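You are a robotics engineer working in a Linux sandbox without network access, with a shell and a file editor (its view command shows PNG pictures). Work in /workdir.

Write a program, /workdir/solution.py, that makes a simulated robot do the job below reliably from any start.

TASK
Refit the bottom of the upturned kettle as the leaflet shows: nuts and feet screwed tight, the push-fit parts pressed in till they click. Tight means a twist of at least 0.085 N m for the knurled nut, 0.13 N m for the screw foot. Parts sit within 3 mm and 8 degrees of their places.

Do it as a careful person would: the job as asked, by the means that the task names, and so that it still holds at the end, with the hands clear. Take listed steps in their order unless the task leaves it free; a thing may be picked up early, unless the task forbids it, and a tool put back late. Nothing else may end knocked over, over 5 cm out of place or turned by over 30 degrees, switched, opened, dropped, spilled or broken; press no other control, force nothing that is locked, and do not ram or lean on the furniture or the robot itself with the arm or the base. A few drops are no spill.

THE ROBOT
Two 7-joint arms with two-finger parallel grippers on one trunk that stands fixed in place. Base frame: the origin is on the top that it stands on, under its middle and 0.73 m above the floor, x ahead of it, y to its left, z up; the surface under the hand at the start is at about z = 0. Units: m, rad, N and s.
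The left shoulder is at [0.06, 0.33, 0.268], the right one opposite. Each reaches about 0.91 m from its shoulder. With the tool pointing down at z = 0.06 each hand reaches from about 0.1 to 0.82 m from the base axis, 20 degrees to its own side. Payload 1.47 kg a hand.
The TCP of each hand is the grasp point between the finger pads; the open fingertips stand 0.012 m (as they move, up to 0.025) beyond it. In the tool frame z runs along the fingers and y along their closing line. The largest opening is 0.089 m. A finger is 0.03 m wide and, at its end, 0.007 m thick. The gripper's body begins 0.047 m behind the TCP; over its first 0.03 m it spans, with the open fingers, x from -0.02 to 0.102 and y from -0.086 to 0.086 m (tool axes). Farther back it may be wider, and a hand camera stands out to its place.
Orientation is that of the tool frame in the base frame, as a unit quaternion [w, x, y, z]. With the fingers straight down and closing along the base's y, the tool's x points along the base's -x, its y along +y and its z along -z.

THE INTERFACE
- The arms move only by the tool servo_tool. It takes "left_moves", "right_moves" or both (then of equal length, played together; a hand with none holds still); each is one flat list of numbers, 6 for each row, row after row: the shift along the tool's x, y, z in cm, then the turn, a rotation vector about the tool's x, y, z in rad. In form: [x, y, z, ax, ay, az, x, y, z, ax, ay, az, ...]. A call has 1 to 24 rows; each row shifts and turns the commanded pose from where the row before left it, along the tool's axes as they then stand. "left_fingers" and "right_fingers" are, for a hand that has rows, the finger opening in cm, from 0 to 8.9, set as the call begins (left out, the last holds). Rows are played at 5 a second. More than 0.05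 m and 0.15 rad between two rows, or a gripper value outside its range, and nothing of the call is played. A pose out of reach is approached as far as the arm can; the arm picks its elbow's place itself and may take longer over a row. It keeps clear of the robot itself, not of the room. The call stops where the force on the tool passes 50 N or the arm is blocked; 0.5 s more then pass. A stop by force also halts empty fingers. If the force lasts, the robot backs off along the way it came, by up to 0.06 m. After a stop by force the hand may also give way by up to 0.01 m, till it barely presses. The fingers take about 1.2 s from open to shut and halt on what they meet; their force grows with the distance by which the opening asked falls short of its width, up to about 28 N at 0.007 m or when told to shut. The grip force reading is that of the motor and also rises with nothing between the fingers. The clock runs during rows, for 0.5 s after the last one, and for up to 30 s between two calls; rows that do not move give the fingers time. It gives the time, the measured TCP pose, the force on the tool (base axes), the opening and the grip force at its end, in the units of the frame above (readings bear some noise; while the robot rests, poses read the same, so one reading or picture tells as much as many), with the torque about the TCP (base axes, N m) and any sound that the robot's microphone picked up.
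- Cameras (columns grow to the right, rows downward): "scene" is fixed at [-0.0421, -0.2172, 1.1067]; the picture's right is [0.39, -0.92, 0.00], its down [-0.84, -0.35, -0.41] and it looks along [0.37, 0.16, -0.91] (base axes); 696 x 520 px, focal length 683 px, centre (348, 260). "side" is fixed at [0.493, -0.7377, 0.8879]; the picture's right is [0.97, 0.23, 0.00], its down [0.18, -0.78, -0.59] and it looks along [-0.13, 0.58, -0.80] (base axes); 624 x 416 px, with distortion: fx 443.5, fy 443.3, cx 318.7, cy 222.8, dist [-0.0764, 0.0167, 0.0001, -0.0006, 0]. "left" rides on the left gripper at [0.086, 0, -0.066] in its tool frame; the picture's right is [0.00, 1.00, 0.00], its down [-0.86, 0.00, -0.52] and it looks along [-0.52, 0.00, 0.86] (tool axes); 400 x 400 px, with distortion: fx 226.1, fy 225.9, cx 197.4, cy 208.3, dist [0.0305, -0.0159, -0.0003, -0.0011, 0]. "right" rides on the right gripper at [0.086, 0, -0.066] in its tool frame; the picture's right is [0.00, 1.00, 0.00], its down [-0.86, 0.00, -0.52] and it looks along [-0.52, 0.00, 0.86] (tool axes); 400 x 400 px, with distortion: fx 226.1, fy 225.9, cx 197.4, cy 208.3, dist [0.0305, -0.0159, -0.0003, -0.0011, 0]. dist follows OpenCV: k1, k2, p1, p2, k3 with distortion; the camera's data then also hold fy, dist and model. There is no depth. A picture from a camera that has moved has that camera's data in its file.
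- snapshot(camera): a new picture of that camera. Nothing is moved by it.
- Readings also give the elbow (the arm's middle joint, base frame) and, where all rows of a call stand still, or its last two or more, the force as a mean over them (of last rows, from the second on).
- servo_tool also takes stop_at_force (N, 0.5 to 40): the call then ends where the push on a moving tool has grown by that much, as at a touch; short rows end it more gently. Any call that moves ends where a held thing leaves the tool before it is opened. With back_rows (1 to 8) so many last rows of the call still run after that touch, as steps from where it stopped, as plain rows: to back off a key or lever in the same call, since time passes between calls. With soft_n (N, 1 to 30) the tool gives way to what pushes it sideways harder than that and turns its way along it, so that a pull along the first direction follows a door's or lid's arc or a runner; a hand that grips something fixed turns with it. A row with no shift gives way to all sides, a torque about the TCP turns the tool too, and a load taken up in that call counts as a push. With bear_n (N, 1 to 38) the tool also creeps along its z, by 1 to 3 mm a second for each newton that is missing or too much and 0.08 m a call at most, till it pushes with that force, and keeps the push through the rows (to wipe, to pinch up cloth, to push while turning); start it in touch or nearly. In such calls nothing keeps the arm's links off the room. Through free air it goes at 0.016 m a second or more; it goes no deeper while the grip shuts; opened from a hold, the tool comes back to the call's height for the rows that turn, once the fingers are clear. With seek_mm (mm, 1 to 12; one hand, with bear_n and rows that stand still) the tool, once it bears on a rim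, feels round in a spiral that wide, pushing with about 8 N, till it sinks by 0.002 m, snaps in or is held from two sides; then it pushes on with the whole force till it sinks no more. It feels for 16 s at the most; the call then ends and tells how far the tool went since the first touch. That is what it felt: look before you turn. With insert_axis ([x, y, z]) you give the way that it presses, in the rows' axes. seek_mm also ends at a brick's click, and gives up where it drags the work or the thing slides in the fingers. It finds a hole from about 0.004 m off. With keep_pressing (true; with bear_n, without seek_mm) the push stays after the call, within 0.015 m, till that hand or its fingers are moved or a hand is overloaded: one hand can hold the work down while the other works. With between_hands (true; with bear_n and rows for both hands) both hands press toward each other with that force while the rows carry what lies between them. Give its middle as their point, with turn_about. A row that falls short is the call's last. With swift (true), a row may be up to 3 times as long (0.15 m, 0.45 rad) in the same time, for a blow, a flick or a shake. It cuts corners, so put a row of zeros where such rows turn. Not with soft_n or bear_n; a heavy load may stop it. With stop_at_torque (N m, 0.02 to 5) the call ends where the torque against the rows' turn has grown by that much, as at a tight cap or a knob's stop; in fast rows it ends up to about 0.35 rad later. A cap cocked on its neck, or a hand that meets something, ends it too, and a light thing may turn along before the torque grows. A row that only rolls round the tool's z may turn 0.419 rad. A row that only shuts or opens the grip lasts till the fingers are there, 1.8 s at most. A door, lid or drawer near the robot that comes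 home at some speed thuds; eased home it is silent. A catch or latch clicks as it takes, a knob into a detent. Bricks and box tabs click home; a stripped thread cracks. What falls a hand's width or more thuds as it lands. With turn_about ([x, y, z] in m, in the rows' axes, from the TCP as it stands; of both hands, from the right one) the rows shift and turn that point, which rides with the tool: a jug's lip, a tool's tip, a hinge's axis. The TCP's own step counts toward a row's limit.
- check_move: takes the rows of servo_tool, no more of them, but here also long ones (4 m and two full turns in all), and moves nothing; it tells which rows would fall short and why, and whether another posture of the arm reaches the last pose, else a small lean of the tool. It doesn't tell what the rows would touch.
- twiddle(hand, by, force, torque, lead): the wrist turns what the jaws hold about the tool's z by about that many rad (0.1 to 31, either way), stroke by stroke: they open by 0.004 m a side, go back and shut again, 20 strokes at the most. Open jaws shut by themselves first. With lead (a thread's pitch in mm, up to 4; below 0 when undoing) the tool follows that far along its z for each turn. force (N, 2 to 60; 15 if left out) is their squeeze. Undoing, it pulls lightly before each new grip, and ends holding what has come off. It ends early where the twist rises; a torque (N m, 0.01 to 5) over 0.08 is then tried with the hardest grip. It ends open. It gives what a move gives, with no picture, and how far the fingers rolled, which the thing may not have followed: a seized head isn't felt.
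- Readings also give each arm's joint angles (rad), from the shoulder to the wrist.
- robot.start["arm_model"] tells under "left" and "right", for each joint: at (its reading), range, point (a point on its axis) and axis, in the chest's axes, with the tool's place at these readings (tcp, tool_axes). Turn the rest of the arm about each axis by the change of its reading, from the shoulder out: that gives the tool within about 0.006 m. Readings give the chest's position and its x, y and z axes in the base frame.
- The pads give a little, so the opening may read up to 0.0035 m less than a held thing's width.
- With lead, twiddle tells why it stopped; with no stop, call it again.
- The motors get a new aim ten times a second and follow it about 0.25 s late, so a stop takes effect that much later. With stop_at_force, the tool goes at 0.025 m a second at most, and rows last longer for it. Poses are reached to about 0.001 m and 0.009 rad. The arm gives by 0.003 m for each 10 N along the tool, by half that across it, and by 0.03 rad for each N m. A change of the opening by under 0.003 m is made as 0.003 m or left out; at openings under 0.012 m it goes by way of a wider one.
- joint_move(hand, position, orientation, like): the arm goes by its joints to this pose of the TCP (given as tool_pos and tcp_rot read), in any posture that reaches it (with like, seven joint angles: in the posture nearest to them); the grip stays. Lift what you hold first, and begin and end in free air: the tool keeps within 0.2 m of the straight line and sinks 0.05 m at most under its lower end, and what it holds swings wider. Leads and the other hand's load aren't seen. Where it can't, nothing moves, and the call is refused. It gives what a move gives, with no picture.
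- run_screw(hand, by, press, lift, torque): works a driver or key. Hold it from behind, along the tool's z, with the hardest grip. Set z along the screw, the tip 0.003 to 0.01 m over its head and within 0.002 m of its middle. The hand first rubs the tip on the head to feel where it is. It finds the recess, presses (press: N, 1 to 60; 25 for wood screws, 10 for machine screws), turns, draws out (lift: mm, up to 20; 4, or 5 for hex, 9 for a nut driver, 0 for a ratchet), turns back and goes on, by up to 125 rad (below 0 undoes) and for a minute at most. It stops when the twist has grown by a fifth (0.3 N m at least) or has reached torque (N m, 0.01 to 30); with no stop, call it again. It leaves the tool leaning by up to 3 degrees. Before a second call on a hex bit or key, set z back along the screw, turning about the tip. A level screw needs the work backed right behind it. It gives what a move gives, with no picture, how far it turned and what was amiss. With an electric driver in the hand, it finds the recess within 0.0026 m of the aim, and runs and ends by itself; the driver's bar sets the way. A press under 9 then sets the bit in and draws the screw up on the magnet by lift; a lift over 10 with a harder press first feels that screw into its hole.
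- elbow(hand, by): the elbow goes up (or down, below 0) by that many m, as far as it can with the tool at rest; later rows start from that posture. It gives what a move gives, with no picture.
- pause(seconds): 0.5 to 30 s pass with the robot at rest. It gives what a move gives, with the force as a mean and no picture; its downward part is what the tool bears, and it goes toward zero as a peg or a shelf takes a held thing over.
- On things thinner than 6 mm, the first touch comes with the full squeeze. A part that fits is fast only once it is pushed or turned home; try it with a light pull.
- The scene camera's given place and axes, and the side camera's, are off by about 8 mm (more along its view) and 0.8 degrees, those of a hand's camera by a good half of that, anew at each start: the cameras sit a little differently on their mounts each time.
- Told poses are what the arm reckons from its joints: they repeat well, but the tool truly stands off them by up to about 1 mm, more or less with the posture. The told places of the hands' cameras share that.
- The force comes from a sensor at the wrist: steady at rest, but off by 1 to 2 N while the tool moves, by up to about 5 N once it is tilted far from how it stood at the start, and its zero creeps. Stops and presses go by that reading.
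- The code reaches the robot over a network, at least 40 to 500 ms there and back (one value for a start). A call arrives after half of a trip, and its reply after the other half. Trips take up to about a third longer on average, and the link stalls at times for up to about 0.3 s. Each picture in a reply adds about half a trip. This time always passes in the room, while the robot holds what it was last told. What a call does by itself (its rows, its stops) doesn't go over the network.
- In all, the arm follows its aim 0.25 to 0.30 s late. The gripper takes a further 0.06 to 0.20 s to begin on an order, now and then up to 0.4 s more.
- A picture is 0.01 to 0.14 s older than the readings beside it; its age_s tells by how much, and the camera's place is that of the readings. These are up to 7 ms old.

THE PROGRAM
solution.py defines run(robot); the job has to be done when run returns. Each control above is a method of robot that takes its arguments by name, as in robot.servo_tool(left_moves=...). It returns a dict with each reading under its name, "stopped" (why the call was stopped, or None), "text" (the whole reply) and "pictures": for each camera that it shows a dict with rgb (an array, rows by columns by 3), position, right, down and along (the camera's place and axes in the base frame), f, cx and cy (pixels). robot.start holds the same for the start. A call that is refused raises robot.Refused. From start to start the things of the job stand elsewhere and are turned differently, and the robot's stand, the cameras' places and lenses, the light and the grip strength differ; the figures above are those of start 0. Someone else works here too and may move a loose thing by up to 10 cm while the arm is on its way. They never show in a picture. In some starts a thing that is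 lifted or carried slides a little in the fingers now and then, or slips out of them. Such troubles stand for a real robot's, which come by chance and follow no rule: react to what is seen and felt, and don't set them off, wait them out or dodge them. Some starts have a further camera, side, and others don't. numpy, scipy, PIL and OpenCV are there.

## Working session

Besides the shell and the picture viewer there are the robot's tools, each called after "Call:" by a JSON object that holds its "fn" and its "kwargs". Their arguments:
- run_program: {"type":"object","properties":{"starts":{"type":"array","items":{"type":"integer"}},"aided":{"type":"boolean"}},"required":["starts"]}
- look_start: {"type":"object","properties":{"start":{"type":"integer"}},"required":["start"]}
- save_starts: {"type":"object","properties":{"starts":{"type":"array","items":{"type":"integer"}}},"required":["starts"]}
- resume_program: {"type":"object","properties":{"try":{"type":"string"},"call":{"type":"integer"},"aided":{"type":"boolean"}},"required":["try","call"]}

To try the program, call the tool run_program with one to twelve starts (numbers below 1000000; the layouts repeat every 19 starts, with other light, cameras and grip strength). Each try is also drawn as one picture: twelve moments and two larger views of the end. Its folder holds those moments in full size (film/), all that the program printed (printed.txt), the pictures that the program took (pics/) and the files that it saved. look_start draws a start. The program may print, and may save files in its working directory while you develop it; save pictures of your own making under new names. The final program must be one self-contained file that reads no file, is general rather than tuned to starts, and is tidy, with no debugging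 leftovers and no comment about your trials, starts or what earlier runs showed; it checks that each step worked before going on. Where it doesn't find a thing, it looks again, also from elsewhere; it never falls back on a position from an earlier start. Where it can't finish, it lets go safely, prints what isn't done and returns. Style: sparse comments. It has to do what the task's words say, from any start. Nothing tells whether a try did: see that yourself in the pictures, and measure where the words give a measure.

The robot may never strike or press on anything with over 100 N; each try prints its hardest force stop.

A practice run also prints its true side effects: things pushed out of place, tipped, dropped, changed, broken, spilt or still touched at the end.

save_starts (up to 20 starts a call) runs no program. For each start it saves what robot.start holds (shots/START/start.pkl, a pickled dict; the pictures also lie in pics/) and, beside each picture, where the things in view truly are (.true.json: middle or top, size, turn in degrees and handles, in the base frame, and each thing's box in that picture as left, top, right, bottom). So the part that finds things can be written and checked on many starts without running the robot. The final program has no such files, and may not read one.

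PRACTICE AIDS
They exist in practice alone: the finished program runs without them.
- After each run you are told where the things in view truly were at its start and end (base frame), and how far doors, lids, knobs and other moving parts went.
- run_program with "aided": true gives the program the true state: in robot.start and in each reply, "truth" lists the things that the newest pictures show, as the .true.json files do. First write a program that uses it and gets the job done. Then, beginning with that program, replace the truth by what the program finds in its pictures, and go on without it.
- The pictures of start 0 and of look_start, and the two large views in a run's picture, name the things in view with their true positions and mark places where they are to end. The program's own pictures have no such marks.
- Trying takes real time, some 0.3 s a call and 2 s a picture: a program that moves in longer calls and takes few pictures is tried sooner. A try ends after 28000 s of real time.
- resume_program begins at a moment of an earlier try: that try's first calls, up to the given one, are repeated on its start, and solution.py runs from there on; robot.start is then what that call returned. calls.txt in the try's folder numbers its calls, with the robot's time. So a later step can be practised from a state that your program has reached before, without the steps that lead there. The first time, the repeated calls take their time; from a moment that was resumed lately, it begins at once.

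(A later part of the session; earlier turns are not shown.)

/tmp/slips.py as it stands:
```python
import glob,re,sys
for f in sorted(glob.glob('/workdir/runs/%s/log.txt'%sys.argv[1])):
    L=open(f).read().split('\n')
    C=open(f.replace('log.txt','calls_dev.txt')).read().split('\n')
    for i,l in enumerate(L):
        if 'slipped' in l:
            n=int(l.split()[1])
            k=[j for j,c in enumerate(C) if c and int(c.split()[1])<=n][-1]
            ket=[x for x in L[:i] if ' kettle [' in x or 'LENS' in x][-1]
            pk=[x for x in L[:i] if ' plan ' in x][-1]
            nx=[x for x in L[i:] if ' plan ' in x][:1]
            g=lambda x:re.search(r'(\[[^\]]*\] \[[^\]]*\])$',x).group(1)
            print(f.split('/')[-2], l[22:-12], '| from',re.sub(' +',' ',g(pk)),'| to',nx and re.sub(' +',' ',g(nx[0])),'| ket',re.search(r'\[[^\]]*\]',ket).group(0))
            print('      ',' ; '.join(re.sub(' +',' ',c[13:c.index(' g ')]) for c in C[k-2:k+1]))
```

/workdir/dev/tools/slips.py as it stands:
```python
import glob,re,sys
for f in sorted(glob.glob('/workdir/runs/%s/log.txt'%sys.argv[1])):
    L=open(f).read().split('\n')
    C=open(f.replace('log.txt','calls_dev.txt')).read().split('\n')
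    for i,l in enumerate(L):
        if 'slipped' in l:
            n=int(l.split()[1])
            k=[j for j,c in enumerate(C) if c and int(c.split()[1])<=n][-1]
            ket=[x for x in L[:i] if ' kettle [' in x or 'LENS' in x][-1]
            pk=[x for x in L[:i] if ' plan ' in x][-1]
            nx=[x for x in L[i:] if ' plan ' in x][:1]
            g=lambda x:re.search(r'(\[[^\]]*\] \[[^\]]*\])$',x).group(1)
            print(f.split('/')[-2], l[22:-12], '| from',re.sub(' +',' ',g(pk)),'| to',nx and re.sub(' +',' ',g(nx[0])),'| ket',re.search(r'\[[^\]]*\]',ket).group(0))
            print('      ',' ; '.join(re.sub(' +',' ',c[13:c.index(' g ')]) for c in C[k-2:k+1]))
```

Call:
{"fn": "run_program", "kwargs": {"starts": [114,115,116,117,118,119,120,121,122,123,124,125], "aided": true}}

```text
start 114: the program ran to its end; ended at 1854 s after 1200 calls; force stops 0; side effects: none; picture: runs/055_start114/film.png
truly, at the start (base frame, m): thermal cut-out middle [0.341, 0.034, 0.007], turned 96.0 degrees; kettle control middle [0.505, 0.136, 0.015], turned -36.0 degrees; ceramic spacer middle [0.23, 0.23, 0.007], turned 144.0 degrees; ceramic spacer middle [0.296, -0.007, 0.007], turned 106.0 degrees; steam pipe middle [0.4, 0.036, 0.013], turned -5.0 degrees; coupler seal middle [0.18, -0.408, 0.006], turned -16.0 degrees; bottom cover middle [0.434, -0.388, 0.022], turned 106.0 degrees; knurled nut middle [0.601, -0.087, 0.006], turned -82.0 degrees; knurled nut middle [0.229, 0.173, 0.006], turned 2.0 degrees; red link middle [0.459, 0.261, 0.006], turned 6.0 degrees; blue link middle [0.329, 0.298, 0.006], turned 57.0 degrees; pilot light middle [0.111, -0.103, 0.006], turned 177.0 degrees; switch arm middle [0.394, 0.155, 0.005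], turned -126.0 degrees; switch paddle middle [0.14, 0.134, 0.006], turned 155.0 degrees; screw foot middle [0.442, 0.061, 0.007], turned 136.0 degrees; screw foot middle [0.546, -0.153, 0.007], turned -35.0 degrees
truly, at the end (base frame, m): thermal cut-out middle [0.404, -0.12, 0.161], turned 112.0 degrees; kettle control middle [0.405, -0.119, 0.182], turned -91.0 degrees; ceramic spacer middle [0.439, -0.12, 0.161], turned 127.0 degrees; ceramic spacer middle [0.37, -0.119, 0.161], turned 95.0 degrees; steam pipe middle [0.383, -0.15, 0.167], turned -35.0 degrees; coupler seal middle [0.406, -0.12, 0.177], turned 102.0 degrees; bottom cover middle [0.485, -0.23, 0.057], turned 175.0 degrees; knurled nut middle [0.369, -0.119, 0.177], turned 4.0 degrees; knurled nut middle [0.439, -0.12, 0.177], turned -11.0 degrees; red link middle [0.389, -0.089, 0.166], turned 91.0 degrees; blue link middle [0.419, -0.09, 0.166], turned -89.0 degrees; pilot light middle [0.425, -0.151, 0.166], turned -9.0 degrees; switch arm middle [0.404, -0.183, 0.167], turned -90.0 degrees; switch paddle middle [0.14, 0.134, 0.006], turned 155.0 degrees; screw foot middle [0.442, 0.061, 0.007], turned 136.0 degrees; screw foot middle [0.546, -0.153, 0.007], turned -35.0 degrees
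Stopped: no bottom cover is to be seen
Not done: bottom cover, screw foot, screw foot, screw foot, switch paddle, vent cap
sim 1854 real 2272 cpu 193 seeks 2
 1491.3 1002 TROUBLE stopped (right hand): the held thing left the tool; the commanded pos
 1491.3 1002 TROUBLE the bottom cover slipped out

start 115: the program ran to its end; ended at 2340 s after 1284 calls; force stops 0; side effects: none; picture: runs/055_start115/film.png
truly, at the start (base frame, m): thermal cut-out middle [0.329, 0.056, 0.007], turned -116.0 degrees; kettle control middle [0.235, -0.04, 0.015], turned 13.0 degrees; ceramic spacer middle [0.345, -0.171, 0.007], turned 134.0 degrees; ceramic spacer middle [0.584, 0.151, 0.007], turned 122.0 degrees; steam pipe middle [0.45, 0.311, 0.013], turned 107.0 degrees; coupler seal middle [0.447, -0.314, 0.006], turned 5.0 degrees; bottom cover middle [0.587, -0.366, 0.022], turned 95.0 degrees; knurled nut middle [0.225, 0.189, 0.006], turned 165.0 degrees; knurled nut middle [0.573, 0.031, 0.006], turned -173.0 degrees; red link middle [0.498, 0.327, 0.006], turned 116.0 degrees; blue link middle [0.514, 0.128, 0.006], turned -5.0 degrees; pilot light middle [0.488, 0.217, 0.006], turned -3.0 degrees; switch arm middle [0.198, -0.188, 0.005], turned 157.0 degrees; switch paddle middle [0.275, 0.187, 0.006], turned 45.0 degrees; screw foot middle [0.287, -0.154, 0.007], turned 42.0 degrees; screw foot middle [0.39, -0.247, 0.007], turned 59.0 degrees
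truly, at the end (base frame, m): thermal cut-out middle [0.453, -0.07, 0.161], turned -116.0 degrees; kettle control middle [0.454, -0.07, 0.182], turned 90.0 degrees; ceramic spacer middle [0.489, -0.07, 0.161], turned 133.0 degrees; steam pipe middle [0.433, -0.101, 0.167], turned 64.0 degrees; coupler seal middle [0.454, -0.07, 0.178], turned 130.0 degrees; bottom cover middle [0.454, -0.07, 0.177], turned -89.0 degrees; knurled nut middle [0.488, -0.069, 0.177], turned 173.0 degrees; knurled nut middle [0.418, -0.071, 0.177], turned -134.0 degrees; red link middle [0.438, -0.04, 0.166], turned 91.0 degrees; switch arm middle [0.454, -0.134, 0.167], turned -89.0 degrees; switch paddle middle [0.455, -0.16, 0.179], turned -180.0 degrees; screw foot middle [0.506, -0.1, 0.197], turned 37.0 degrees; screw foot middle [0.401, -0.101, 0.197], turned 70.0 degrees; screw foot middle [0.452, -0.009, 0.197], turned -38.0 degrees; vent cap middle [0.427, -0.104, 0.193], turned 132.0 degrees
All parts are fitted.
sim 2340 real 3159 cpu 140 seeks 4

start 116: the program ran to its end; ended at 2030 s after 1255 calls; force stops 0; side effects: none; picture: runs/055_start116/film.png
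truly, at the start (base frame, m): thermal cut-out middle [0.217, 0.266, 0.007], turned 150.0 degrees; kettle control middle [0.479, 0.293, 0.015], turned 39.0 degrees; ceramic spacer middle [0.405, 0.133, 0.007], turned 15.0 degrees; ceramic spacer middle [0.271, 0.006, 0.007], turned 71.0 degrees; steam pipe middle [0.471, 0.116, 0.013], turned 29.0 degrees; coupler seal middle [0.253, -0.189, 0.006], turned -175.0 degrees; bottom cover middle [0.393, -0.265, 0.022], turned -86.0 degrees; knurled nut middle [0.522, 0.128, 0.006], turned 44.0 degrees; knurled nut middle [0.38, 0.236, 0.006], turned 44.0 degrees; red link middle [0.355, 0.386, 0.006], turned 26.0 degrees; blue link middle [0.275, 0.068, 0.006], turned 147.0 degrees; pilot light middle [0.071, 0.033, 0.006], turned 21.0 degrees; switch arm middle [0.243, -0.054, 0.005], turned -145.0 degrees; switch paddle middle [0.175, 0.015, 0.006], turned -14.0 degrees; screw foot middle [0.608, 0.022, 0.007], turned 53.0 degrees; screw foot middle [0.308, -0.153, 0.007], turned -96.0 degrees
truly, at the end (base frame, m): thermal cut-out middle [0.407, -0.019, 0.161], turned 107.0 degrees; kettle control middle [0.406, -0.019, 0.182], turned 89.0 degrees; ceramic spacer middle [0.441, -0.02, 0.161], turned 114.0 degrees; ceramic spacer middle [0.371, -0.018, 0.161], turned 72.0 degrees; steam pipe middle [0.385, -0.049, 0.167], turned 13.0 degrees; coupler seal middle [0.406, -0.019, 0.177], turned -79.0 degrees; bottom cover middle [0.406, -0.018, 0.177], turned -91.0 degrees; knurled nut middle [0.441, -0.02, 0.177], turned 6.0 degrees; knurled nut middle [0.371, -0.018, 0.177], turned -4.0 degrees; red link middle [0.392, 0.011, 0.166], turned -90.0 degrees; blue link middle [0.422, 0.011, 0.166], turned -90.0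 degrees; pilot light middle [0.427, -0.05, 0.166], turned -90.0 degrees; switch arm middle [0.405, -0.083, 0.167], turned -92.0 degrees; switch paddle middle [0.404, -0.109, 0.179], turned 179.0 degrees; screw foot middle [0.459, -0.05, 0.197], turned 22.0 degrees; screw foot middle [0.353, -0.049, 0.197], turned 178.0 degrees
All parts are fitted.
sim 2030 real 2945 cpu 165 seeks 5

start 117: the program ran to its end; ended at 2091 s after 1341 calls; force stops 0; side effects: none; picture: runs/055_start117/film.png
truly, at the start (base frame, m): thermal cut-out middle [0.522, 0.213, 0.007], turned 71.0 degrees; kettle control middle [0.549, 0.282, 0.015], turned 79.0 degrees; ceramic spacer middle [0.448, 0.106, 0.007], turned -97.0 degrees; ceramic spacer middle [0.553, 0.076, 0.007], turned 43.0 degrees; steam pipe middle [0.534, 0.373, 0.013], turned 126.0 degrees; coupler seal middle [0.389, -0.241, 0.006], turned -116.0 degrees; bottom cover middle [0.437, -0.38, 0.022], turned 88.0 degrees; knurled nut middle [0.265, -0.01, 0.006], turned 35.0 degrees; knurled nut middle [0.401, 0.051, 0.006], turned 171.0 degrees; red link middle [0.462, 0.272, 0.006], turned 45.0 degrees; blue link middle [0.382, -0.234, 0.017], turned 155.0 degrees; pilot light middle [0.291, 0.096, 0.006], turned -36.0 degrees; switch arm middle [0.233, 0.13, 0.005], turned 68.0 degrees; switch paddle middle [0.663, -0.119, 0.006], turned 146.0 degrees; screw foot middle [0.584, -0.033, 0.007], turned 75.0 degrees; screw foot middle [0.278, -0.179, 0.007], turned -154.0 degrees
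truly, at the end (base frame, m): thermal cut-out middle [0.456, -0.069, 0.161], turned 43.0 degrees; kettle control middle [0.456, -0.069, 0.182], turned 90.0 degrees; steam pipe middle [0.434, -0.1, 0.167], turned 67.0 degrees; coupler seal middle [0.457, -0.069, 0.177], turned -45.0 degrees; bottom cover middle [0.455, -0.068, 0.177], turned -90.0 degrees; red link middle [0.44, -0.039, 0.166], turned 91.0 degrees; blue link middle [0.47, -0.039, 0.166], turned -89.0 degrees; pilot light middle [0.477, -0.1, 0.166], turned -51.0 degrees; switch arm middle [0.456, -0.133, 0.167], turned -90.0 degrees; switch paddle middle [0.456, -0.159, 0.179], turned 179.0 degrees; screw foot middle [0.403, -0.099, 0.197], turned 88.0 degrees; screw foot middle [0.455, -0.008, 0.197], turned -127.0 degrees; screw foot middle [0.508, -0.099, 0.197], turned -57.0 degrees; vent cap middle [0.427, -0.101, 0.193], turned 52.0 degrees
All parts are fitted.
sim 2091 real 2889 cpu 209 seeks 1

start 118: the program ran to its end; ended at 2044 s after 1285 calls; force stops 0; side effects: none; picture: runs/055_start118/film.png
truly, at the start (base frame, m): thermal cut-out middle [0.446, 0.204, 0.007], turned -171.0 degrees; kettle control middle [0.419, 0.126, 0.015], turned -50.0 degrees; ceramic spacer middle [0.524, -0.021, 0.007], turned 177.0 degrees; ceramic spacer middle [0.535, 0.104, 0.007], turned 134.0 degrees; steam pipe middle [0.207, 0.123, 0.013], turned -18.0 degrees; coupler seal middle [0.396, -0.196, 0.006], turned -23.0 degrees; bottom cover middle [0.635, -0.245, 0.022], turned 7.0 degrees; knurled nut middle [0.272, 0.028, 0.006], turned -108.0 degrees; knurled nut middle [0.237, 0.02, 0.006], turned -137.0 degrees; red link middle [0.501, 0.334, 0.006],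 turned 60.0 degrees; blue link middle [0.253, 0.093, 0.006], turned -121.0 degrees; pilot light middle [0.285, 0.322, 0.006], turned 161.0 degrees; switch arm middle [0.52, -0.209, 0.005], turned 93.0 degrees; switch paddle middle [0.185, 0.009, 0.006], turned -2.0 degrees; screw foot middle [0.29, -0.184, 0.007], turned 2.0 degrees; screw foot middle [0.244, -0.092, 0.007], turned -69.0 degrees
truly, at the end (base frame, m): kettle control middle [0.406, -0.02, 0.182], turned -91.0 degrees; ceramic spacer middle [0.371, -0.02, 0.161], turned 100.0 degrees; ceramic spacer middle [0.441, -0.02, 0.161], turned 121.0 degrees; steam pipe middle [0.384, -0.051, 0.167], turned -109.0 degrees; coupler seal middle [0.406, -0.02, 0.177], turned -54.0 degrees; bottom cover middle [0.406, -0.021, 0.177], turned -91.0 degrees; knurled nut middle [0.44, -0.021, 0.177], turned -130.0 degrees; knurled nut middle [0.37, -0.02, 0.177], turned -174.0 degrees; red link middle [0.391, 0.01, 0.166], turned 90.0 degrees; blue link middle [0.421, 0.009, 0.166], turned 90.0 degrees; switch arm middle [0.405, -0.084, 0.167], turned -91.0 degrees; switch paddle middle [0.404, -0.11, 0.179], turned 89.0 degrees; screw foot middle [0.406, 0.041, 0.197], turned 9.0 degrees; screw foot middle [0.352, -0.05, 0.197], turned 45.0 degrees; screw foot middle [0.458, -0.051, 0.197], turned 71.0 degrees; vent cap middle [0.377, -0.054, 0.193], turned 80.0 degrees
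All parts are fitted.
sim 2044 real 2907 cpu 165 seeks 3

start 119: the program ran to its end; ended at 2009 s after 1292 calls; force stops 0; side effects: none; picture: runs/055_start119/film.png
truly, at the start (base frame, m): thermal cut-out middle [0.459, 0.178, 0.007], turned -116.0 degrees; kettle control middle [0.368, 0.099, 0.015], turned -90.0 degrees; ceramic spacer middle [0.307, 0.039, 0.007], turned 91.0 degrees; ceramic spacer middle [0.459, 0.248, 0.007], turned 99.0 degrees; steam pipe middle [0.512, 0.105, 0.013], turned 66.0 degrees; coupler seal middle [0.296, -0.028, 0.006], turned 176.0 degrees; bottom cover middle [0.573, -0.351, 0.022], turned 151.0 degrees; knurled nut middle [0.573, 0.042, 0.006], turned -142.0 degrees; knurled nut middle [0.557, 0.229, 0.006], turned -116.0 degrees; red link middle [0.542, 0.153, 0.006], turned 151.0 degrees; blue link middle [0.273, 0.268, 0.006], turned -29.0 degrees; pilot light middle [0.392, 0.212, 0.006], turned 40.0 degrees; switch arm middle [0.394, 0.342, 0.005], turned -14.0 degrees; switch paddle middle [0.263, -0.112, 0.006], turned 126.0 degrees; screw foot middle [0.261, 0.077, 0.007], turned 70.0 degrees; screw foot middle [0.409, -0.234, 0.007], turned 2.0 degrees
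truly, at the end (base frame, m): kettle control middle [0.456, -0.019, 0.182], turned -91.0 degrees; ceramic spacer middle [0.491, -0.019, 0.161], turned 20.0 degrees; ceramic spacer middle [0.42, -0.018, 0.161], turned 22.0 degrees; coupler seal middle [0.456, -0.02, 0.177], turned 130.0 degrees; bottom cover middle [0.456, -0.018, 0.177], turned -90.0 degrees; knurled nut middle [0.42, -0.018, 0.177], turned -161.0 degrees; knurled nut middle [0.49, -0.019, 0.177], turned -111.0 degrees; blue link middle [0.47, 0.011, 0.166], turned -90.0 degrees; pilot light middle [0.477, -0.05, 0.166], turned -33.0 degrees; switch arm middle [0.455, -0.083, 0.167], turned -90.0 degrees; switch paddle middle [0.455, -0.109, 0.179], turned 179.0 degrees; screw foot middle [0.402, -0.049, 0.197], turned 50.0 degrees; screw foot middle [0.508, -0.049, 0.197], turned 10.0 degrees; screw foot middle [0.456, 0.042, 0.197], turned 5.0 degrees; vent cap middle [0.428, -0.051, 0.193], turned -137.0 degrees
All parts are fitted.
sim 2009 real 2902 cpu 177 seeks 2

start 120: the program ran to its end; ended at 2120 s after 1364 calls; force stops 0; side effects: none; picture: runs/055_start120/film.png
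truly, at the start (base frame, m): thermal cut-out middle [0.192, 0.22, 0.007], turned -143.0 degrees; kettle control middle [0.528, 0.249, 0.015], turned 102.0 degrees; ceramic spacer middle [0.272, -0.109, 0.007], turned 6.0 degrees; ceramic spacer middle [0.51, 0.11, 0.007], turned 155.0 degrees; steam pipe middle [0.448, 0.221, 0.013], turned 33.0 degrees; coupler seal middle [0.347, -0.137, 0.006], turned 173.0 degrees; bottom cover middle [0.472, -0.375, 0.022], turned -154.0 degrees; knurled nut middle [0.472, 0.134, 0.006], turned -18.0 degrees; knurled nut middle [0.283, 0.174, 0.006], turned 18.0 degrees; red link middle [0.503, 0.348, 0.006], turned -15.0 degrees; blue link middle [0.321, -0.047, 0.006], turned -103.0 degrees; pilot light middle [0.213, 0.058, 0.006], turned 21.0 degrees; switch arm middle [0.576, 0.15, 0.005], turned -82.0 degrees; switch paddle middle [0.22, -0.197, 0.006], turned -80.0 degrees; screw foot middle [0.261, -0.265, 0.007], turned 20.0 degrees; screw foot middle [0.296, -0.165, 0.007], turned 150.0 degrees
truly, at the end (base frame, m): thermal cut-out middle [0.454, -0.069, 0.161], turned 173.0 degrees; kettle control middle [0.455, -0.069, 0.182], turned 89.0 degrees; ceramic spacer middle [0.42, -0.069, 0.161], turned 83.0 degrees; ceramic spacer middle [0.49, -0.069, 0.161], turned 121.0 degrees; steam pipe middle [0.434, -0.1, 0.167], turned 6.0 degrees; coupler seal middle [0.455, -0.07, 0.177], turned 8.0 degrees; bottom cover middle [0.454, -0.069, 0.177], turned -90.0 degrees; knurled nut middle [0.419, -0.069, 0.177], turned -13.0 degrees; knurled nut middle [0.489, -0.069, 0.177], turned -44.0 degrees; red link middle [0.44, -0.039, 0.166], turned 90.0 degrees; blue link middle [0.47, -0.039, 0.166], turned -90.0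 degrees; pilot light middle [0.475, -0.1, 0.166], turned -135.0 degrees; switch arm middle [0.454, -0.133, 0.167], turned -90.0 degrees; switch paddle middle [0.454, -0.159, 0.179], turned -90.0 degrees; screw foot middle [0.507, -0.1, 0.197], turned 33.0 degrees; screw foot middle [0.455, -0.008, 0.197], turned 128.0 degrees
All parts are fitted.
sim 2120 real 3043 cpu 214 seeks 3
 1892.3 1221 TROUBLE the vent cap slipped out
 1902.0 1225 HEARD thud
 1950.0 1251 TROUBLE the vent cap slipped out

start 121: the program ran to its end; ended at 2054 s after 1327 calls; force stops 0; side effects: none; picture: runs/055_start121/film.png
truly, at the start (base frame, m): thermal cut-out middle [0.218, -0.105, 0.007], turned -83.0 degrees; kettle control middle [0.442, 0.149, 0.015], turned -2.0 degrees; ceramic spacer middle [0.264, -0.045, 0.007], turned -54.0 degrees; ceramic spacer middle [0.528, -0.053, 0.007], turned 164.0 degrees; steam pipe middle [0.446, 0.005, 0.013], turned -120.0 degrees; coupler seal middle [0.551, -0.232, 0.006], turned -76.0 degrees; bottom cover middle [0.473, -0.342, 0.022], turned 91.0 degrees; knurled nut middle [0.195, 0.218, 0.006], turned 67.0 degrees; knurled nut middle [0.096, -0.033, 0.006], turned 19.0 degrees; red link middle [0.368, -0.002, 0.006], turned 165.0 degrees; blue link middle [0.285, -0.274, 0.006], turned -175.0 degrees; pilot light middle [0.328, 0.155, 0.01], turned 17.0 degrees; switch arm middle [0.145, -0.187, 0.005], turned 100.0 degrees; switch paddle middle [0.541, -0.001, 0.006], turned 107.0 degrees; screw foot middle [0.232, -0.295, 0.007], turned -68.0 degrees; screw foot middle [0.226, -0.002, 0.007], turned 40.0 degrees
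truly, at the end (base frame, m): thermal cut-out middle [0.406, -0.12, 0.161], turned -44.0 degrees; kettle control middle [0.405, -0.12, 0.182], turned -90.0 degrees; coupler seal middle [0.406, -0.119, 0.177], turned 19.0 degrees; bottom cover middle [0.406, -0.119, 0.177], turned -90.0 degrees; red link middle [0.392, -0.089, 0.166], turned -90.0 degrees; blue link middle [0.422, -0.09, 0.166], turned -91.0 degrees; switch arm middle [0.405, -0.184, 0.167], turned -90.0 degrees; switch paddle middle [0.405, -0.21, 0.179], turned -91.0 degrees; screw foot middle [0.459, -0.151, 0.197], turned -39.0 degrees; screw foot middle [0.407, -0.059, 0.197], turned 6.0 degrees; screw foot middle [0.353, -0.149, 0.197], turned 179.0 degrees; vent cap middle [0.378, -0.152, 0.193], turned -179.0 degrees
All parts are fitted.
sim 2054 real 2909 cpu 238 seeks 3

start 122: the program ran to its end; ended at 2495 s after 1467 calls; force stops 0; side effects: none; picture: runs/055_start122/film.png
truly, at the start (base frame, m): thermal cut-out middle [0.518, -0.183, 0.007], turned 144.0 degrees; kettle control middle [0.319, 0.27, 0.015], turned 55.0 degrees; ceramic spacer middle [0.373, -0.191, 0.007], turned 94.0 degrees; ceramic spacer middle [0.444, 0.04, 0.007], turned 47.0 degrees; steam pipe middle [0.407, 0.391, 0.013], turned -137.0 degrees; coupler seal middle [0.056, 0.06, 0.006], turned 138.0 degrees; bottom cover middle [0.293, -0.339, 0.022], turned -34.0 degrees; knurled nut middle [0.46, -0.07, 0.006], turned -93.0 degrees; knurled nut middle [0.506, 0.038, 0.006], turned -86.0 degrees; red link middle [0.496, -0.123, 0.006], turned 31.0 degrees; blue link middle [0.147, -0.046, 0.006], turned -71.0 degrees; pilot light middle [0.618, 0.126, 0.006], turned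 -45.0 degrees; switch arm middle [0.296, 0.167, 0.005], turned 81.0 degrees; switch paddle middle [0.505, 0.228, 0.006], turned 117.0 degrees; screw foot middle [0.17, -0.081, 0.007], turned -163.0 degrees; screw foot middle [0.047, -0.146, 0.007], turned -54.0 degrees
truly, at the end (base frame, m): thermal cut-out middle [0.344, -0.019, 0.161], turned -171.0 degrees; kettle control middle [0.345, -0.018, 0.182], turned 44.0 degrees; ceramic spacer middle [0.368, -0.044, 0.161], turned 96.0 degrees; steam pipe middle [0.307, -0.025, 0.167], turned -150.0 degrees; coupler seal middle [0.345, -0.018, 0.177], turned -38.0 degrees; bottom cover middle [0.344, -0.018, 0.177], turned -136.0 degrees; knurled nut middle [0.368, -0.043, 0.177], turned -34.0 degrees; red link middle [0.355, 0.013, 0.166], turned -134.0 degrees; blue link middle [0.376, -0.008, 0.166], turned -135.0 degrees; pilot light middle [0.337, -0.055, 0.166], turned -126.0 degrees; switch arm middle [0.298, -0.063, 0.167], turned -136.0 degrees; switch paddle middle [0.279, -0.081, 0.179], turned 135.0 degrees; screw foot middle [0.285, -0.002, 0.197], turned -157.0 degrees; screw foot middle [0.359, -0.077, 0.197], turned -144.0 degrees; screw foot middle [0.387, 0.024, 0.197], turned -153.0 degrees; vent cap middle [0.3, -0.021, 0.193], turned -68.0 degrees
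All parts are fitted.
sim 2495 real 3341 cpu 266 seeks 5
  953.9  576 TROUBLE the fingers did not close on the kettle control

start 123: the program ran to its end; ended at 1787 s after 1088 calls; force stops 0; side effects: none; picture: runs/055_start123/film.png
truly, at the start (base frame, m): thermal cut-out middle [0.424, 0.182, 0.007], turned -10.0 degrees; kettle control middle [0.595, 0.003, 0.015], turned -96.0 degrees; ceramic spacer middle [0.47, 0.37, 0.007], turned 179.0 degrees; ceramic spacer middle [0.231, -0.066, 0.007], turned -81.0 degrees; steam pipe middle [0.281, 0.018, 0.013], turned 121.0 degrees; coupler seal middle [0.366, -0.195, 0.006], turned 9.0 degrees; bottom cover middle [0.491, -0.341, 0.022], turned 77.0 degrees; knurled nut middle [0.351, 0.38, 0.006], turned -56.0 degrees; knurled nut middle [0.495, 0.294, 0.006], turned -111.0 degrees; red link middle [0.423, 0.319, 0.006], turned 124.0 degrees; blue link middle [0.302, 0.344, 0.006], turned -34.0 degrees; pilot light middle [0.108, 0.2, 0.006], turned -90.0 degrees; switch arm middle [0.234, 0.125, 0.005], turned -87.0 degrees; switch paddle middle [0.172, -0.103, 0.006], turned -52.0 degrees; screw foot middle [0.551, -0.072, 0.007], turned 65.0 degrees; screw foot middle [0.151, -0.235, 0.007], turned 26.0 degrees
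truly, at the end (base frame, m): thermal cut-out middle [0.404, -0.02, 0.161], turned -24.0 degrees; kettle control middle [0.4, -0.179, 0.013], turned -58.0 degrees; ceramic spacer middle [0.369, -0.021, 0.161], turned -175.0 degrees; ceramic spacer middle [0.439, -0.019, 0.161], turned -98.0 degrees; steam pipe middle [0.383, -0.051, 0.167], turned -147.0 degrees; coupler seal middle [0.366, -0.194, 0.006], turned 10.0 degrees; bottom cover middle [0.491, -0.341, 0.022], turned 77.0 degrees; knurled nut middle [0.351, 0.38, 0.006], turned -56.0 degrees; knurled nut middle [0.495, 0.294, 0.006], turned -111.0 degrees; red link middle [0.388, 0.01, 0.166], turned 91.0 degrees; blue link middle [0.418, 0.011, 0.166], turned -89.0 degrees; pilot light middle [0.426, -0.05, 0.166], turned -20.0 degrees; switch arm middle [0.234, 0.125, 0.005], turned -87.0 degrees; switch paddle middle [0.172, -0.103, 0.006], turned -52.0 degrees; screw foot middle [0.551, -0.072, 0.007], turned 65.0 degrees; screw foot middle [0.151, -0.235, 0.007], turned 26.0 degrees
Stopped: the kettle control does not come right
Not done: kettle control, knurled nut, knurled nut, coupler seal, switch arm, bottom cover, screw foot, screw foot, screw foot, switch paddle, vent cap
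sim 1787 real 2057 cpu 359 seeks 1
  677.7  457 TROUBLE the kettle control slipped out
  706.9  472 HEARD thud
  946.6  626 TROUBLE the kettle control does not come right
 1018.8  666 TROUBLE no way to take the kettle control

start 124: the program ran to its end; ended at 1979 s after 1278 calls; force stops 0; side effects: none; picture: runs/055_start124/film.png
truly, at the start (base frame, m): thermal cut-out middle [0.407, 0.191, 0.007], turned 53.0 degrees; kettle control middle [0.459, 0.259, 0.015], turned 9.0 degrees; ceramic spacer middle [0.435, 0.353, 0.007], turned -60.0 degrees; ceramic spacer middle [0.383, 0.296, 0.007], turned 120.0 degrees; steam pipe middle [0.27, 0.197, 0.013], turned -86.0 degrees; coupler seal middle [0.612, -0.025, 0.006], turned -147.0 degrees; bottom cover middle [0.413, -0.368, 0.022], turned -109.0 degrees; knurled nut middle [0.545, 0.319, 0.006], turned 152.0 degrees; knurled nut middle [0.517, 0.257, 0.006], turned 81.0 degrees; red link middle [0.502, 0.152, 0.006], turned 67.0 degrees; blue link middle [0.4, 0.401, 0.006], turned 2.0 degrees; pilot light middle [0.451, 0.141, 0.006], turned 140.0 degrees; switch arm middle [0.216, -0.027, 0.005], turned -12.0 degrees; switch paddle middle [0.171, 0.085, 0.006], turned 45.0 degrees; screw foot middle [0.415, -0.183, 0.007], turned 147.0 degrees; screw foot middle [0.64, 0.026, 0.007], turned -134.0 degrees
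truly, at the end (base frame, m): kettle control middle [0.455, 0.028, 0.182], turned -91.0 degrees; steam pipe middle [0.434, -0.003, 0.167], turned -101.0 degrees; coupler seal middle [0.456, 0.029, 0.177], turned 143.0 degrees; bottom cover middle [0.456, 0.028, 0.177], turned -90.0 degrees; blue link middle [0.47, 0.058, 0.166], turned 90.0 degrees; switch arm middle [0.454, -0.036, 0.167], turned -90.0 degrees; switch paddle middle [0.454, -0.062, 0.179], turned -1.0 degrees; screw foot middle [0.508, -0.003, 0.197], turned 155.0 degrees; screw foot middle [0.456, 0.089, 0.197], turned -123.0 degrees; screw foot middle [0.402, -0.002, 0.197], turned 145.0 degrees; vent cap middle [0.428, -0.005, 0.193], turned -109.0 degrees
All parts are fitted.
sim 1979 real 2853 cpu 153 seeks 2

start 125: the program ran to its end; ended at 1823 s after 1268 calls; force stops 0; side effects: none; picture: runs/055_start125/film.png
truly, at the start (base frame, m): thermal cut-out middle [0.492, 0.116, 0.007], turned -2.0 degrees; kettle control middle [0.539, 0.137, 0.015], turned -179.0 degrees; ceramic spacer middle [0.483, 0.315, 0.007], turned -151.0 degrees; ceramic spacer middle [0.27, -0.055, 0.007], turned 13.0 degrees; steam pipe middle [0.498, 0.055, 0.013], turned 0.0 degrees; coupler seal middle [0.304, -0.19, 0.006], turned 63.0 degrees; bottom cover middle [0.629, -0.313, 0.022], turned -117.0 degrees; knurled nut middle [0.326, 0.155, 0.006], turned 31.0 degrees; knurled nut middle [0.503, 0.257, 0.006], turned -43.0 degrees; red link middle [0.597, -0.049, 0.006], turned -156.0 degrees; blue link middle [0.312, 0.031, 0.006], turned -128.0 degrees; pilot light middle [0.393, 0.378, 0.006], turned 129.0 degrees; switch arm middle [0.415, -0.242, 0.005], turned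 15.0 degrees; switch paddle middle [0.237, 0.029, 0.006], turned 86.0 degrees; screw foot middle [0.26, -0.101, 0.007], turned 85.0 degrees; screw foot middle [0.329, -0.367, 0.007], turned 62.0 degrees
truly, at the end (base frame, m): kettle control middle [0.455, -0.07, 0.182], turned 89.0 degrees; ceramic spacer middle [0.491, -0.069, 0.161], turned -3.0 degrees; coupler seal middle [0.456, -0.07, 0.177], turned 149.0 degrees; bottom cover middle [0.456, -0.069, 0.177], turned -91.0 degrees; knurled nut middle [0.491, -0.069, 0.177], turned 108.0 degrees; red link middle [0.441, -0.039, 0.166], turned -91.0 degrees; blue link middle [0.471, -0.039, 0.166], turned -90.0 degrees; switch arm middle [0.455, -0.133, 0.167], turned -90.0 degrees; switch paddle middle [0.455, -0.159, 0.179], turned -180.0 degrees; screw foot middle [0.457, -0.008, 0.197], turned 105.0 degrees; screw foot middle [0.403, -0.099, 0.197], turned 37.0 degrees; screw foot middle [0.508, -0.1, 0.197], turned 152.0 degrees; vent cap middle [0.427, -0.102, 0.193], turned 81.0 degrees
All parts are fitted.
sim 1823 real 2714 cpu 171 seeks 1
  232.9  147 TROUBLE the fingers did not close on the blue link
```

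```bash
cd /workdir; python3 /tmp/slips.py '055*'; grep -n "slipped out" runs/055_start114/log.txt runs/055_start123/log.txt; awk '$1>1470 && $1<1530' runs/055_start114/log.txt | cut -c1-150;  awk '$1>660 && $1<960' runs/055_start123/log.txt | grep -v scan | cut -c1-190
```

```text
055_start114 he bottom cover | from [ 434. -387.8 22. ] [0. 0. 1.] | to [] | ket [ 404.34 -119.63]
       pause r p [ 434. -388. 61.1] w 35.0 ; servo r p [ 434.1 -387.6 111.5] w 35.0 ; joint r p [ 486.7 -263.9 303.9] w 0.0
055_start120 he vent cap | from [479.7 180. 6.8] [0. 0. 1.] | to [500.4 130.6 6.8] [0. 0. 1.] | ket [454.26 -68.29]
       servo l p [478.9 180.5 32.2] w 15.6 ; pause l p [478.9 180.5 32.2] w 15.6 ; servo l p [479.6 179.7 82.4] w 15.6
055_start120 he vent cap | from [502.7 129.5 6.8] [ 0. 0. -1.] | to [522.4 200.8 6.8] [0. 0. 1.] | ket [454.26 -68.29]
       servo l p [505.8 142.5 29.1] w 15.6 ; pause l p [505.8 142.5 29.1] w 15.6 ; servo l p [506.4 143.5 79. ] w 15.6
055_start123 he kettle control | from [593.4 2.1 14.6] [0. 0. 1.] | to [ 395.2 -180.8 14. ] [-1. 0. 0.] | ket [402.65 -20.29]
       servo l p [593.3 1.7 40.9] w 21.9 ; pause l p [593.3 1.7 40.9] w 21.9 ; servo l p [593.6 2.1 91.1] w 21.9
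runs/055_start114/log.txt:456: 1491.3 1002 TROUBLE the bottom cover slipped out
runs/055_start123/log.txt:250:  677.7  457 TROUBLE the kettle control slipped out
 1471.7  988 [v105 right real 1988 cpu 150]
 1471.7  988 kettle [ 404.34 -119.63] -89.41 0.69
 1479.2  993 [v106 right real 1993 cpu 150]
 1479.2  993 scan [('bottom cover', [434.0, -388.0, 22.0], 0.62)]
 1479.2  993 plan bottom cover right cost 1.76 0.47 lean 0 final [ 434.  -387.8   22. ] [0. 0. 1.]
 1486.9  998 pick width 35.0 of 35.6 off [-0.09  0.28  0.15]
 1488.0 1000 [v107 right real 2000 cpu 151]
 1491.3 1002 STOPPED stopped (right hand): the held thing left the tool; the commanded pose is now the measured one [0.112, -0.168, 0.04, 2.005, 0.003
 1491.3 1002 TROUBLE stopped (right hand): the held thing left the tool; the commanded pose is now the measured one
 1491.3 1002 TROUBLE the bottom cover slipped out
 1492.6 1003 STEP bottom cover
 1492.6 1003 SURVEY right 194 left 1568 75
 1497.8 1006 [v108 right real 2012 cpu 153]
 1497.8 1006 scan []
 1497.8 1006 SURVEY right 104 left 1398 74
 1502.5 1009 [v109 right real 2017 cpu 155]
 1502.5 1009 scan [('screw foot', [545.0, -152.0, 7.0], 0.77)]
 1502.5 1009 SURVEY right 78 left 1303 73
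 1502.5 1009 SURVEY left 428 left 1568 105
 1512.4 1013 [v110 left real 2026 cpu 157]
 1512.4 1013 scan []
 1512.4 1013 SURVEY left 371 left 1145 104
 1520.4 1017 [v111 left real 2032 cpu 158]
 1520.4 1017 scan [('ceramic spacer', [535.0, -270.0, 6.0], 0.17)]
 1520.4 1017 SURVEY left 177 left 781 103
 1529.5 1021 [v112 left real 2040 cpu 160]
 1529.5 1021 scan []
 1529.5 1021 SURVEY right 229 left 611 102
  664.0  447 [v070 left real 925 cpu 112]
  664.0  447 plan kettle control left cost 0.9 0.44 lean 0 final [593.9   2.6  14.6] [0. 0. 1.]
  668.5  450 [v071 left real 929 cpu 114]
  668.5  450 decide 2 False [(1.1, 'kettle control', [0.0, 0.0, 1.0]), (1.04, 'kettle control', [0.0, 0.0, 1.0])]
  668.5  450 plan kettle control left cost 0.84 0.43 lean 0 final [593.4   2.1  14.6] [0. 0. 1.]
  675.1  454 pick width 21.9 of 21.8 off [0.11 0.43 0.03]
  676.2  456 [v072 left real 939 cpu 115]
  677.7  457 TROUBLE the kettle control slipped out
  677.7  457 STEP kettle control
  677.7  457 SURVEY left 168 left 1740 73
  682.1  460 [v073 left real 947 cpu 116]
  682.1  460 SURVEY left 33 left 1587 72
  687.6  463 [v074 left real 954 cpu 117]
  687.6  463 SURVEY left 36 left 1563 71
  695.0  467 [v075 left real 964 cpu 118]
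  695.0  467 SURVEY left 19 left 1530 70
  695.0  467 SURVEY left 428 left 1740 112
  704.1  471 [v076 left real 978 cpu 120]
  706.9  472 HEARD thud
  709.5  475 [v077 left real 984 cpu 121]
  709.5  475 SURVEY left 245 left 1740 132
  714.2  478 [v078 left real 990 cpu 123]
  720.2  483 [v079 left real 997 cpu 124]
  725.5  487 [v080 left real 1002 cpu 126]
  732.1  491 [v081 left real 1008 cpu 127]
  732.1  491 decide 1 True [(1.12, 'kettle control', [-1.0, 0.0, 0.0])]
  740.1  496 [v082 left real 1014 cpu 128]
  740.1  496 SURVEY left 189 left 1740 115
  747.8  500 [v083 left real 1020 cpu 129]
  747.8  500 plan kettle control left cost 4.5 1.85 lean 20 [-1.  0.  0.] [ 395.2 -180.8   14. ] [-1.  0.  0.]
  756.3  505 [v084 left real 1027 cpu 130]
  760.4  509 [v085 left real 1031 cpu 131]
  760.4  509 SURVEY left 188 left 1740 111
  766.0  512 [v086 left real 1038 cpu 133]
  766.0  512 SURVEY left 111 left 1610 110
  773.8  516 [v087 left real 1045 cpu 134]
  778.1  520 [v088 left real 1050 cpu 135]
  778.1  520 decide 1 True [(1.1, 'kettle control', [-1.0, 0.0, 0.0])]
  785.2  525 [v089 left real 1056 cpu 136]
  785.2  525 SURVEY left 196 left 1740 109
  790.7  528 [v090 left real 1062 cpu 138]
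  790.7  528 SURVEY left 82 left 1584 108
  797.8  532 [v091 left real 1069 cpu 139]
  802.4  536 [v092 left real 1074 cpu 140]
  802.4  536 decide 1 True [(1.11, 'kettle control', [-1.0, 0.0, 0.0])]
  809.4  541 [v093 left real 1080 cpu 141]
  809.4  541 SURVEY left 182 left 1740 101
  817.1  545 [v094 left real 1088 cpu 143]
  817.1  545 plan kettle control left cost 4.48 1.85 lean 20 [-1.  0.  0.] [ 394.9 -180.6   14. ] [-1.  0.  0.]
  825.4  550 [v095 left real 1095 cpu 144]
  829.5  554 [v096 left real 1100 cpu 145]
  829.5  554 SURVEY left 214 left 1740 114
  836.2  557 [v097 left real 1107 cpu 147]
  840.4  561 [v098 left real 1113 cpu 148]
  840.4  561 decide 1 True [(1.1, 'kettle control', [-1.0, 0.0, 0.0])]
  848.5  566 [v099 left real 1120 cpu 149]
  848.5  566 SURVEY left 185 left 1740 121
  853.8  569 [v100 left real 1126 cpu 151]
  853.8  569 SURVEY left 105 left 1587 120
  860.6  573 [v101 left real 1132 cpu 152]
  865.7  577 [v102 left real 1139 cpu 154]
  865.7  577 decide 1 True [(1.09, 'kettle control', [-1.0, 0.0, 0.0])]
  872.8  582 [v103 left real 1145 cpu 155]
  872.8  582 SURVEY left 184 left 1740 114
  879.1  585 [v104 left real 1152 cpu 157]
  884.1  589 [v105 left real 1158 cpu 158]
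  889.8  593 [v106 left real 1165 cpu 160]
  896.8  597 [v107 left real 1172 cpu 161]
  896.8  597 decide 1 True [(1.12, 'kettle control', [-1.0, 0.0, 0.0])]
  904.4  602 [v108 left real 1177 cpu 162]
  904.4  602 SURVEY right 227 left 1740 116
  916.1  608 [v109 right real 1187 cpu 165]
  922.4  612 [v110 right real 1193 cpu 167]
  922.4  612 decide 1 True [(1.17, 'kettle control', [-1.0, 0.0, 0.0])]
  931.8  617 [v111 right real 1203 cpu 168]
  931.8  617 SURVEY right 194 left 1740 106
  939.2  621 [v112 right real 1211 cpu 170]
  946.6  626 [v113 right real 1219 cpu 172]
  946.6  626 TROUBLE the kettle control does not come right
  946.6  626 STEP kettle control
  946.6  626 SURVEY right 167 left 1740 102
  954.2  630 [v114 right real 1227 cpu 174]
```

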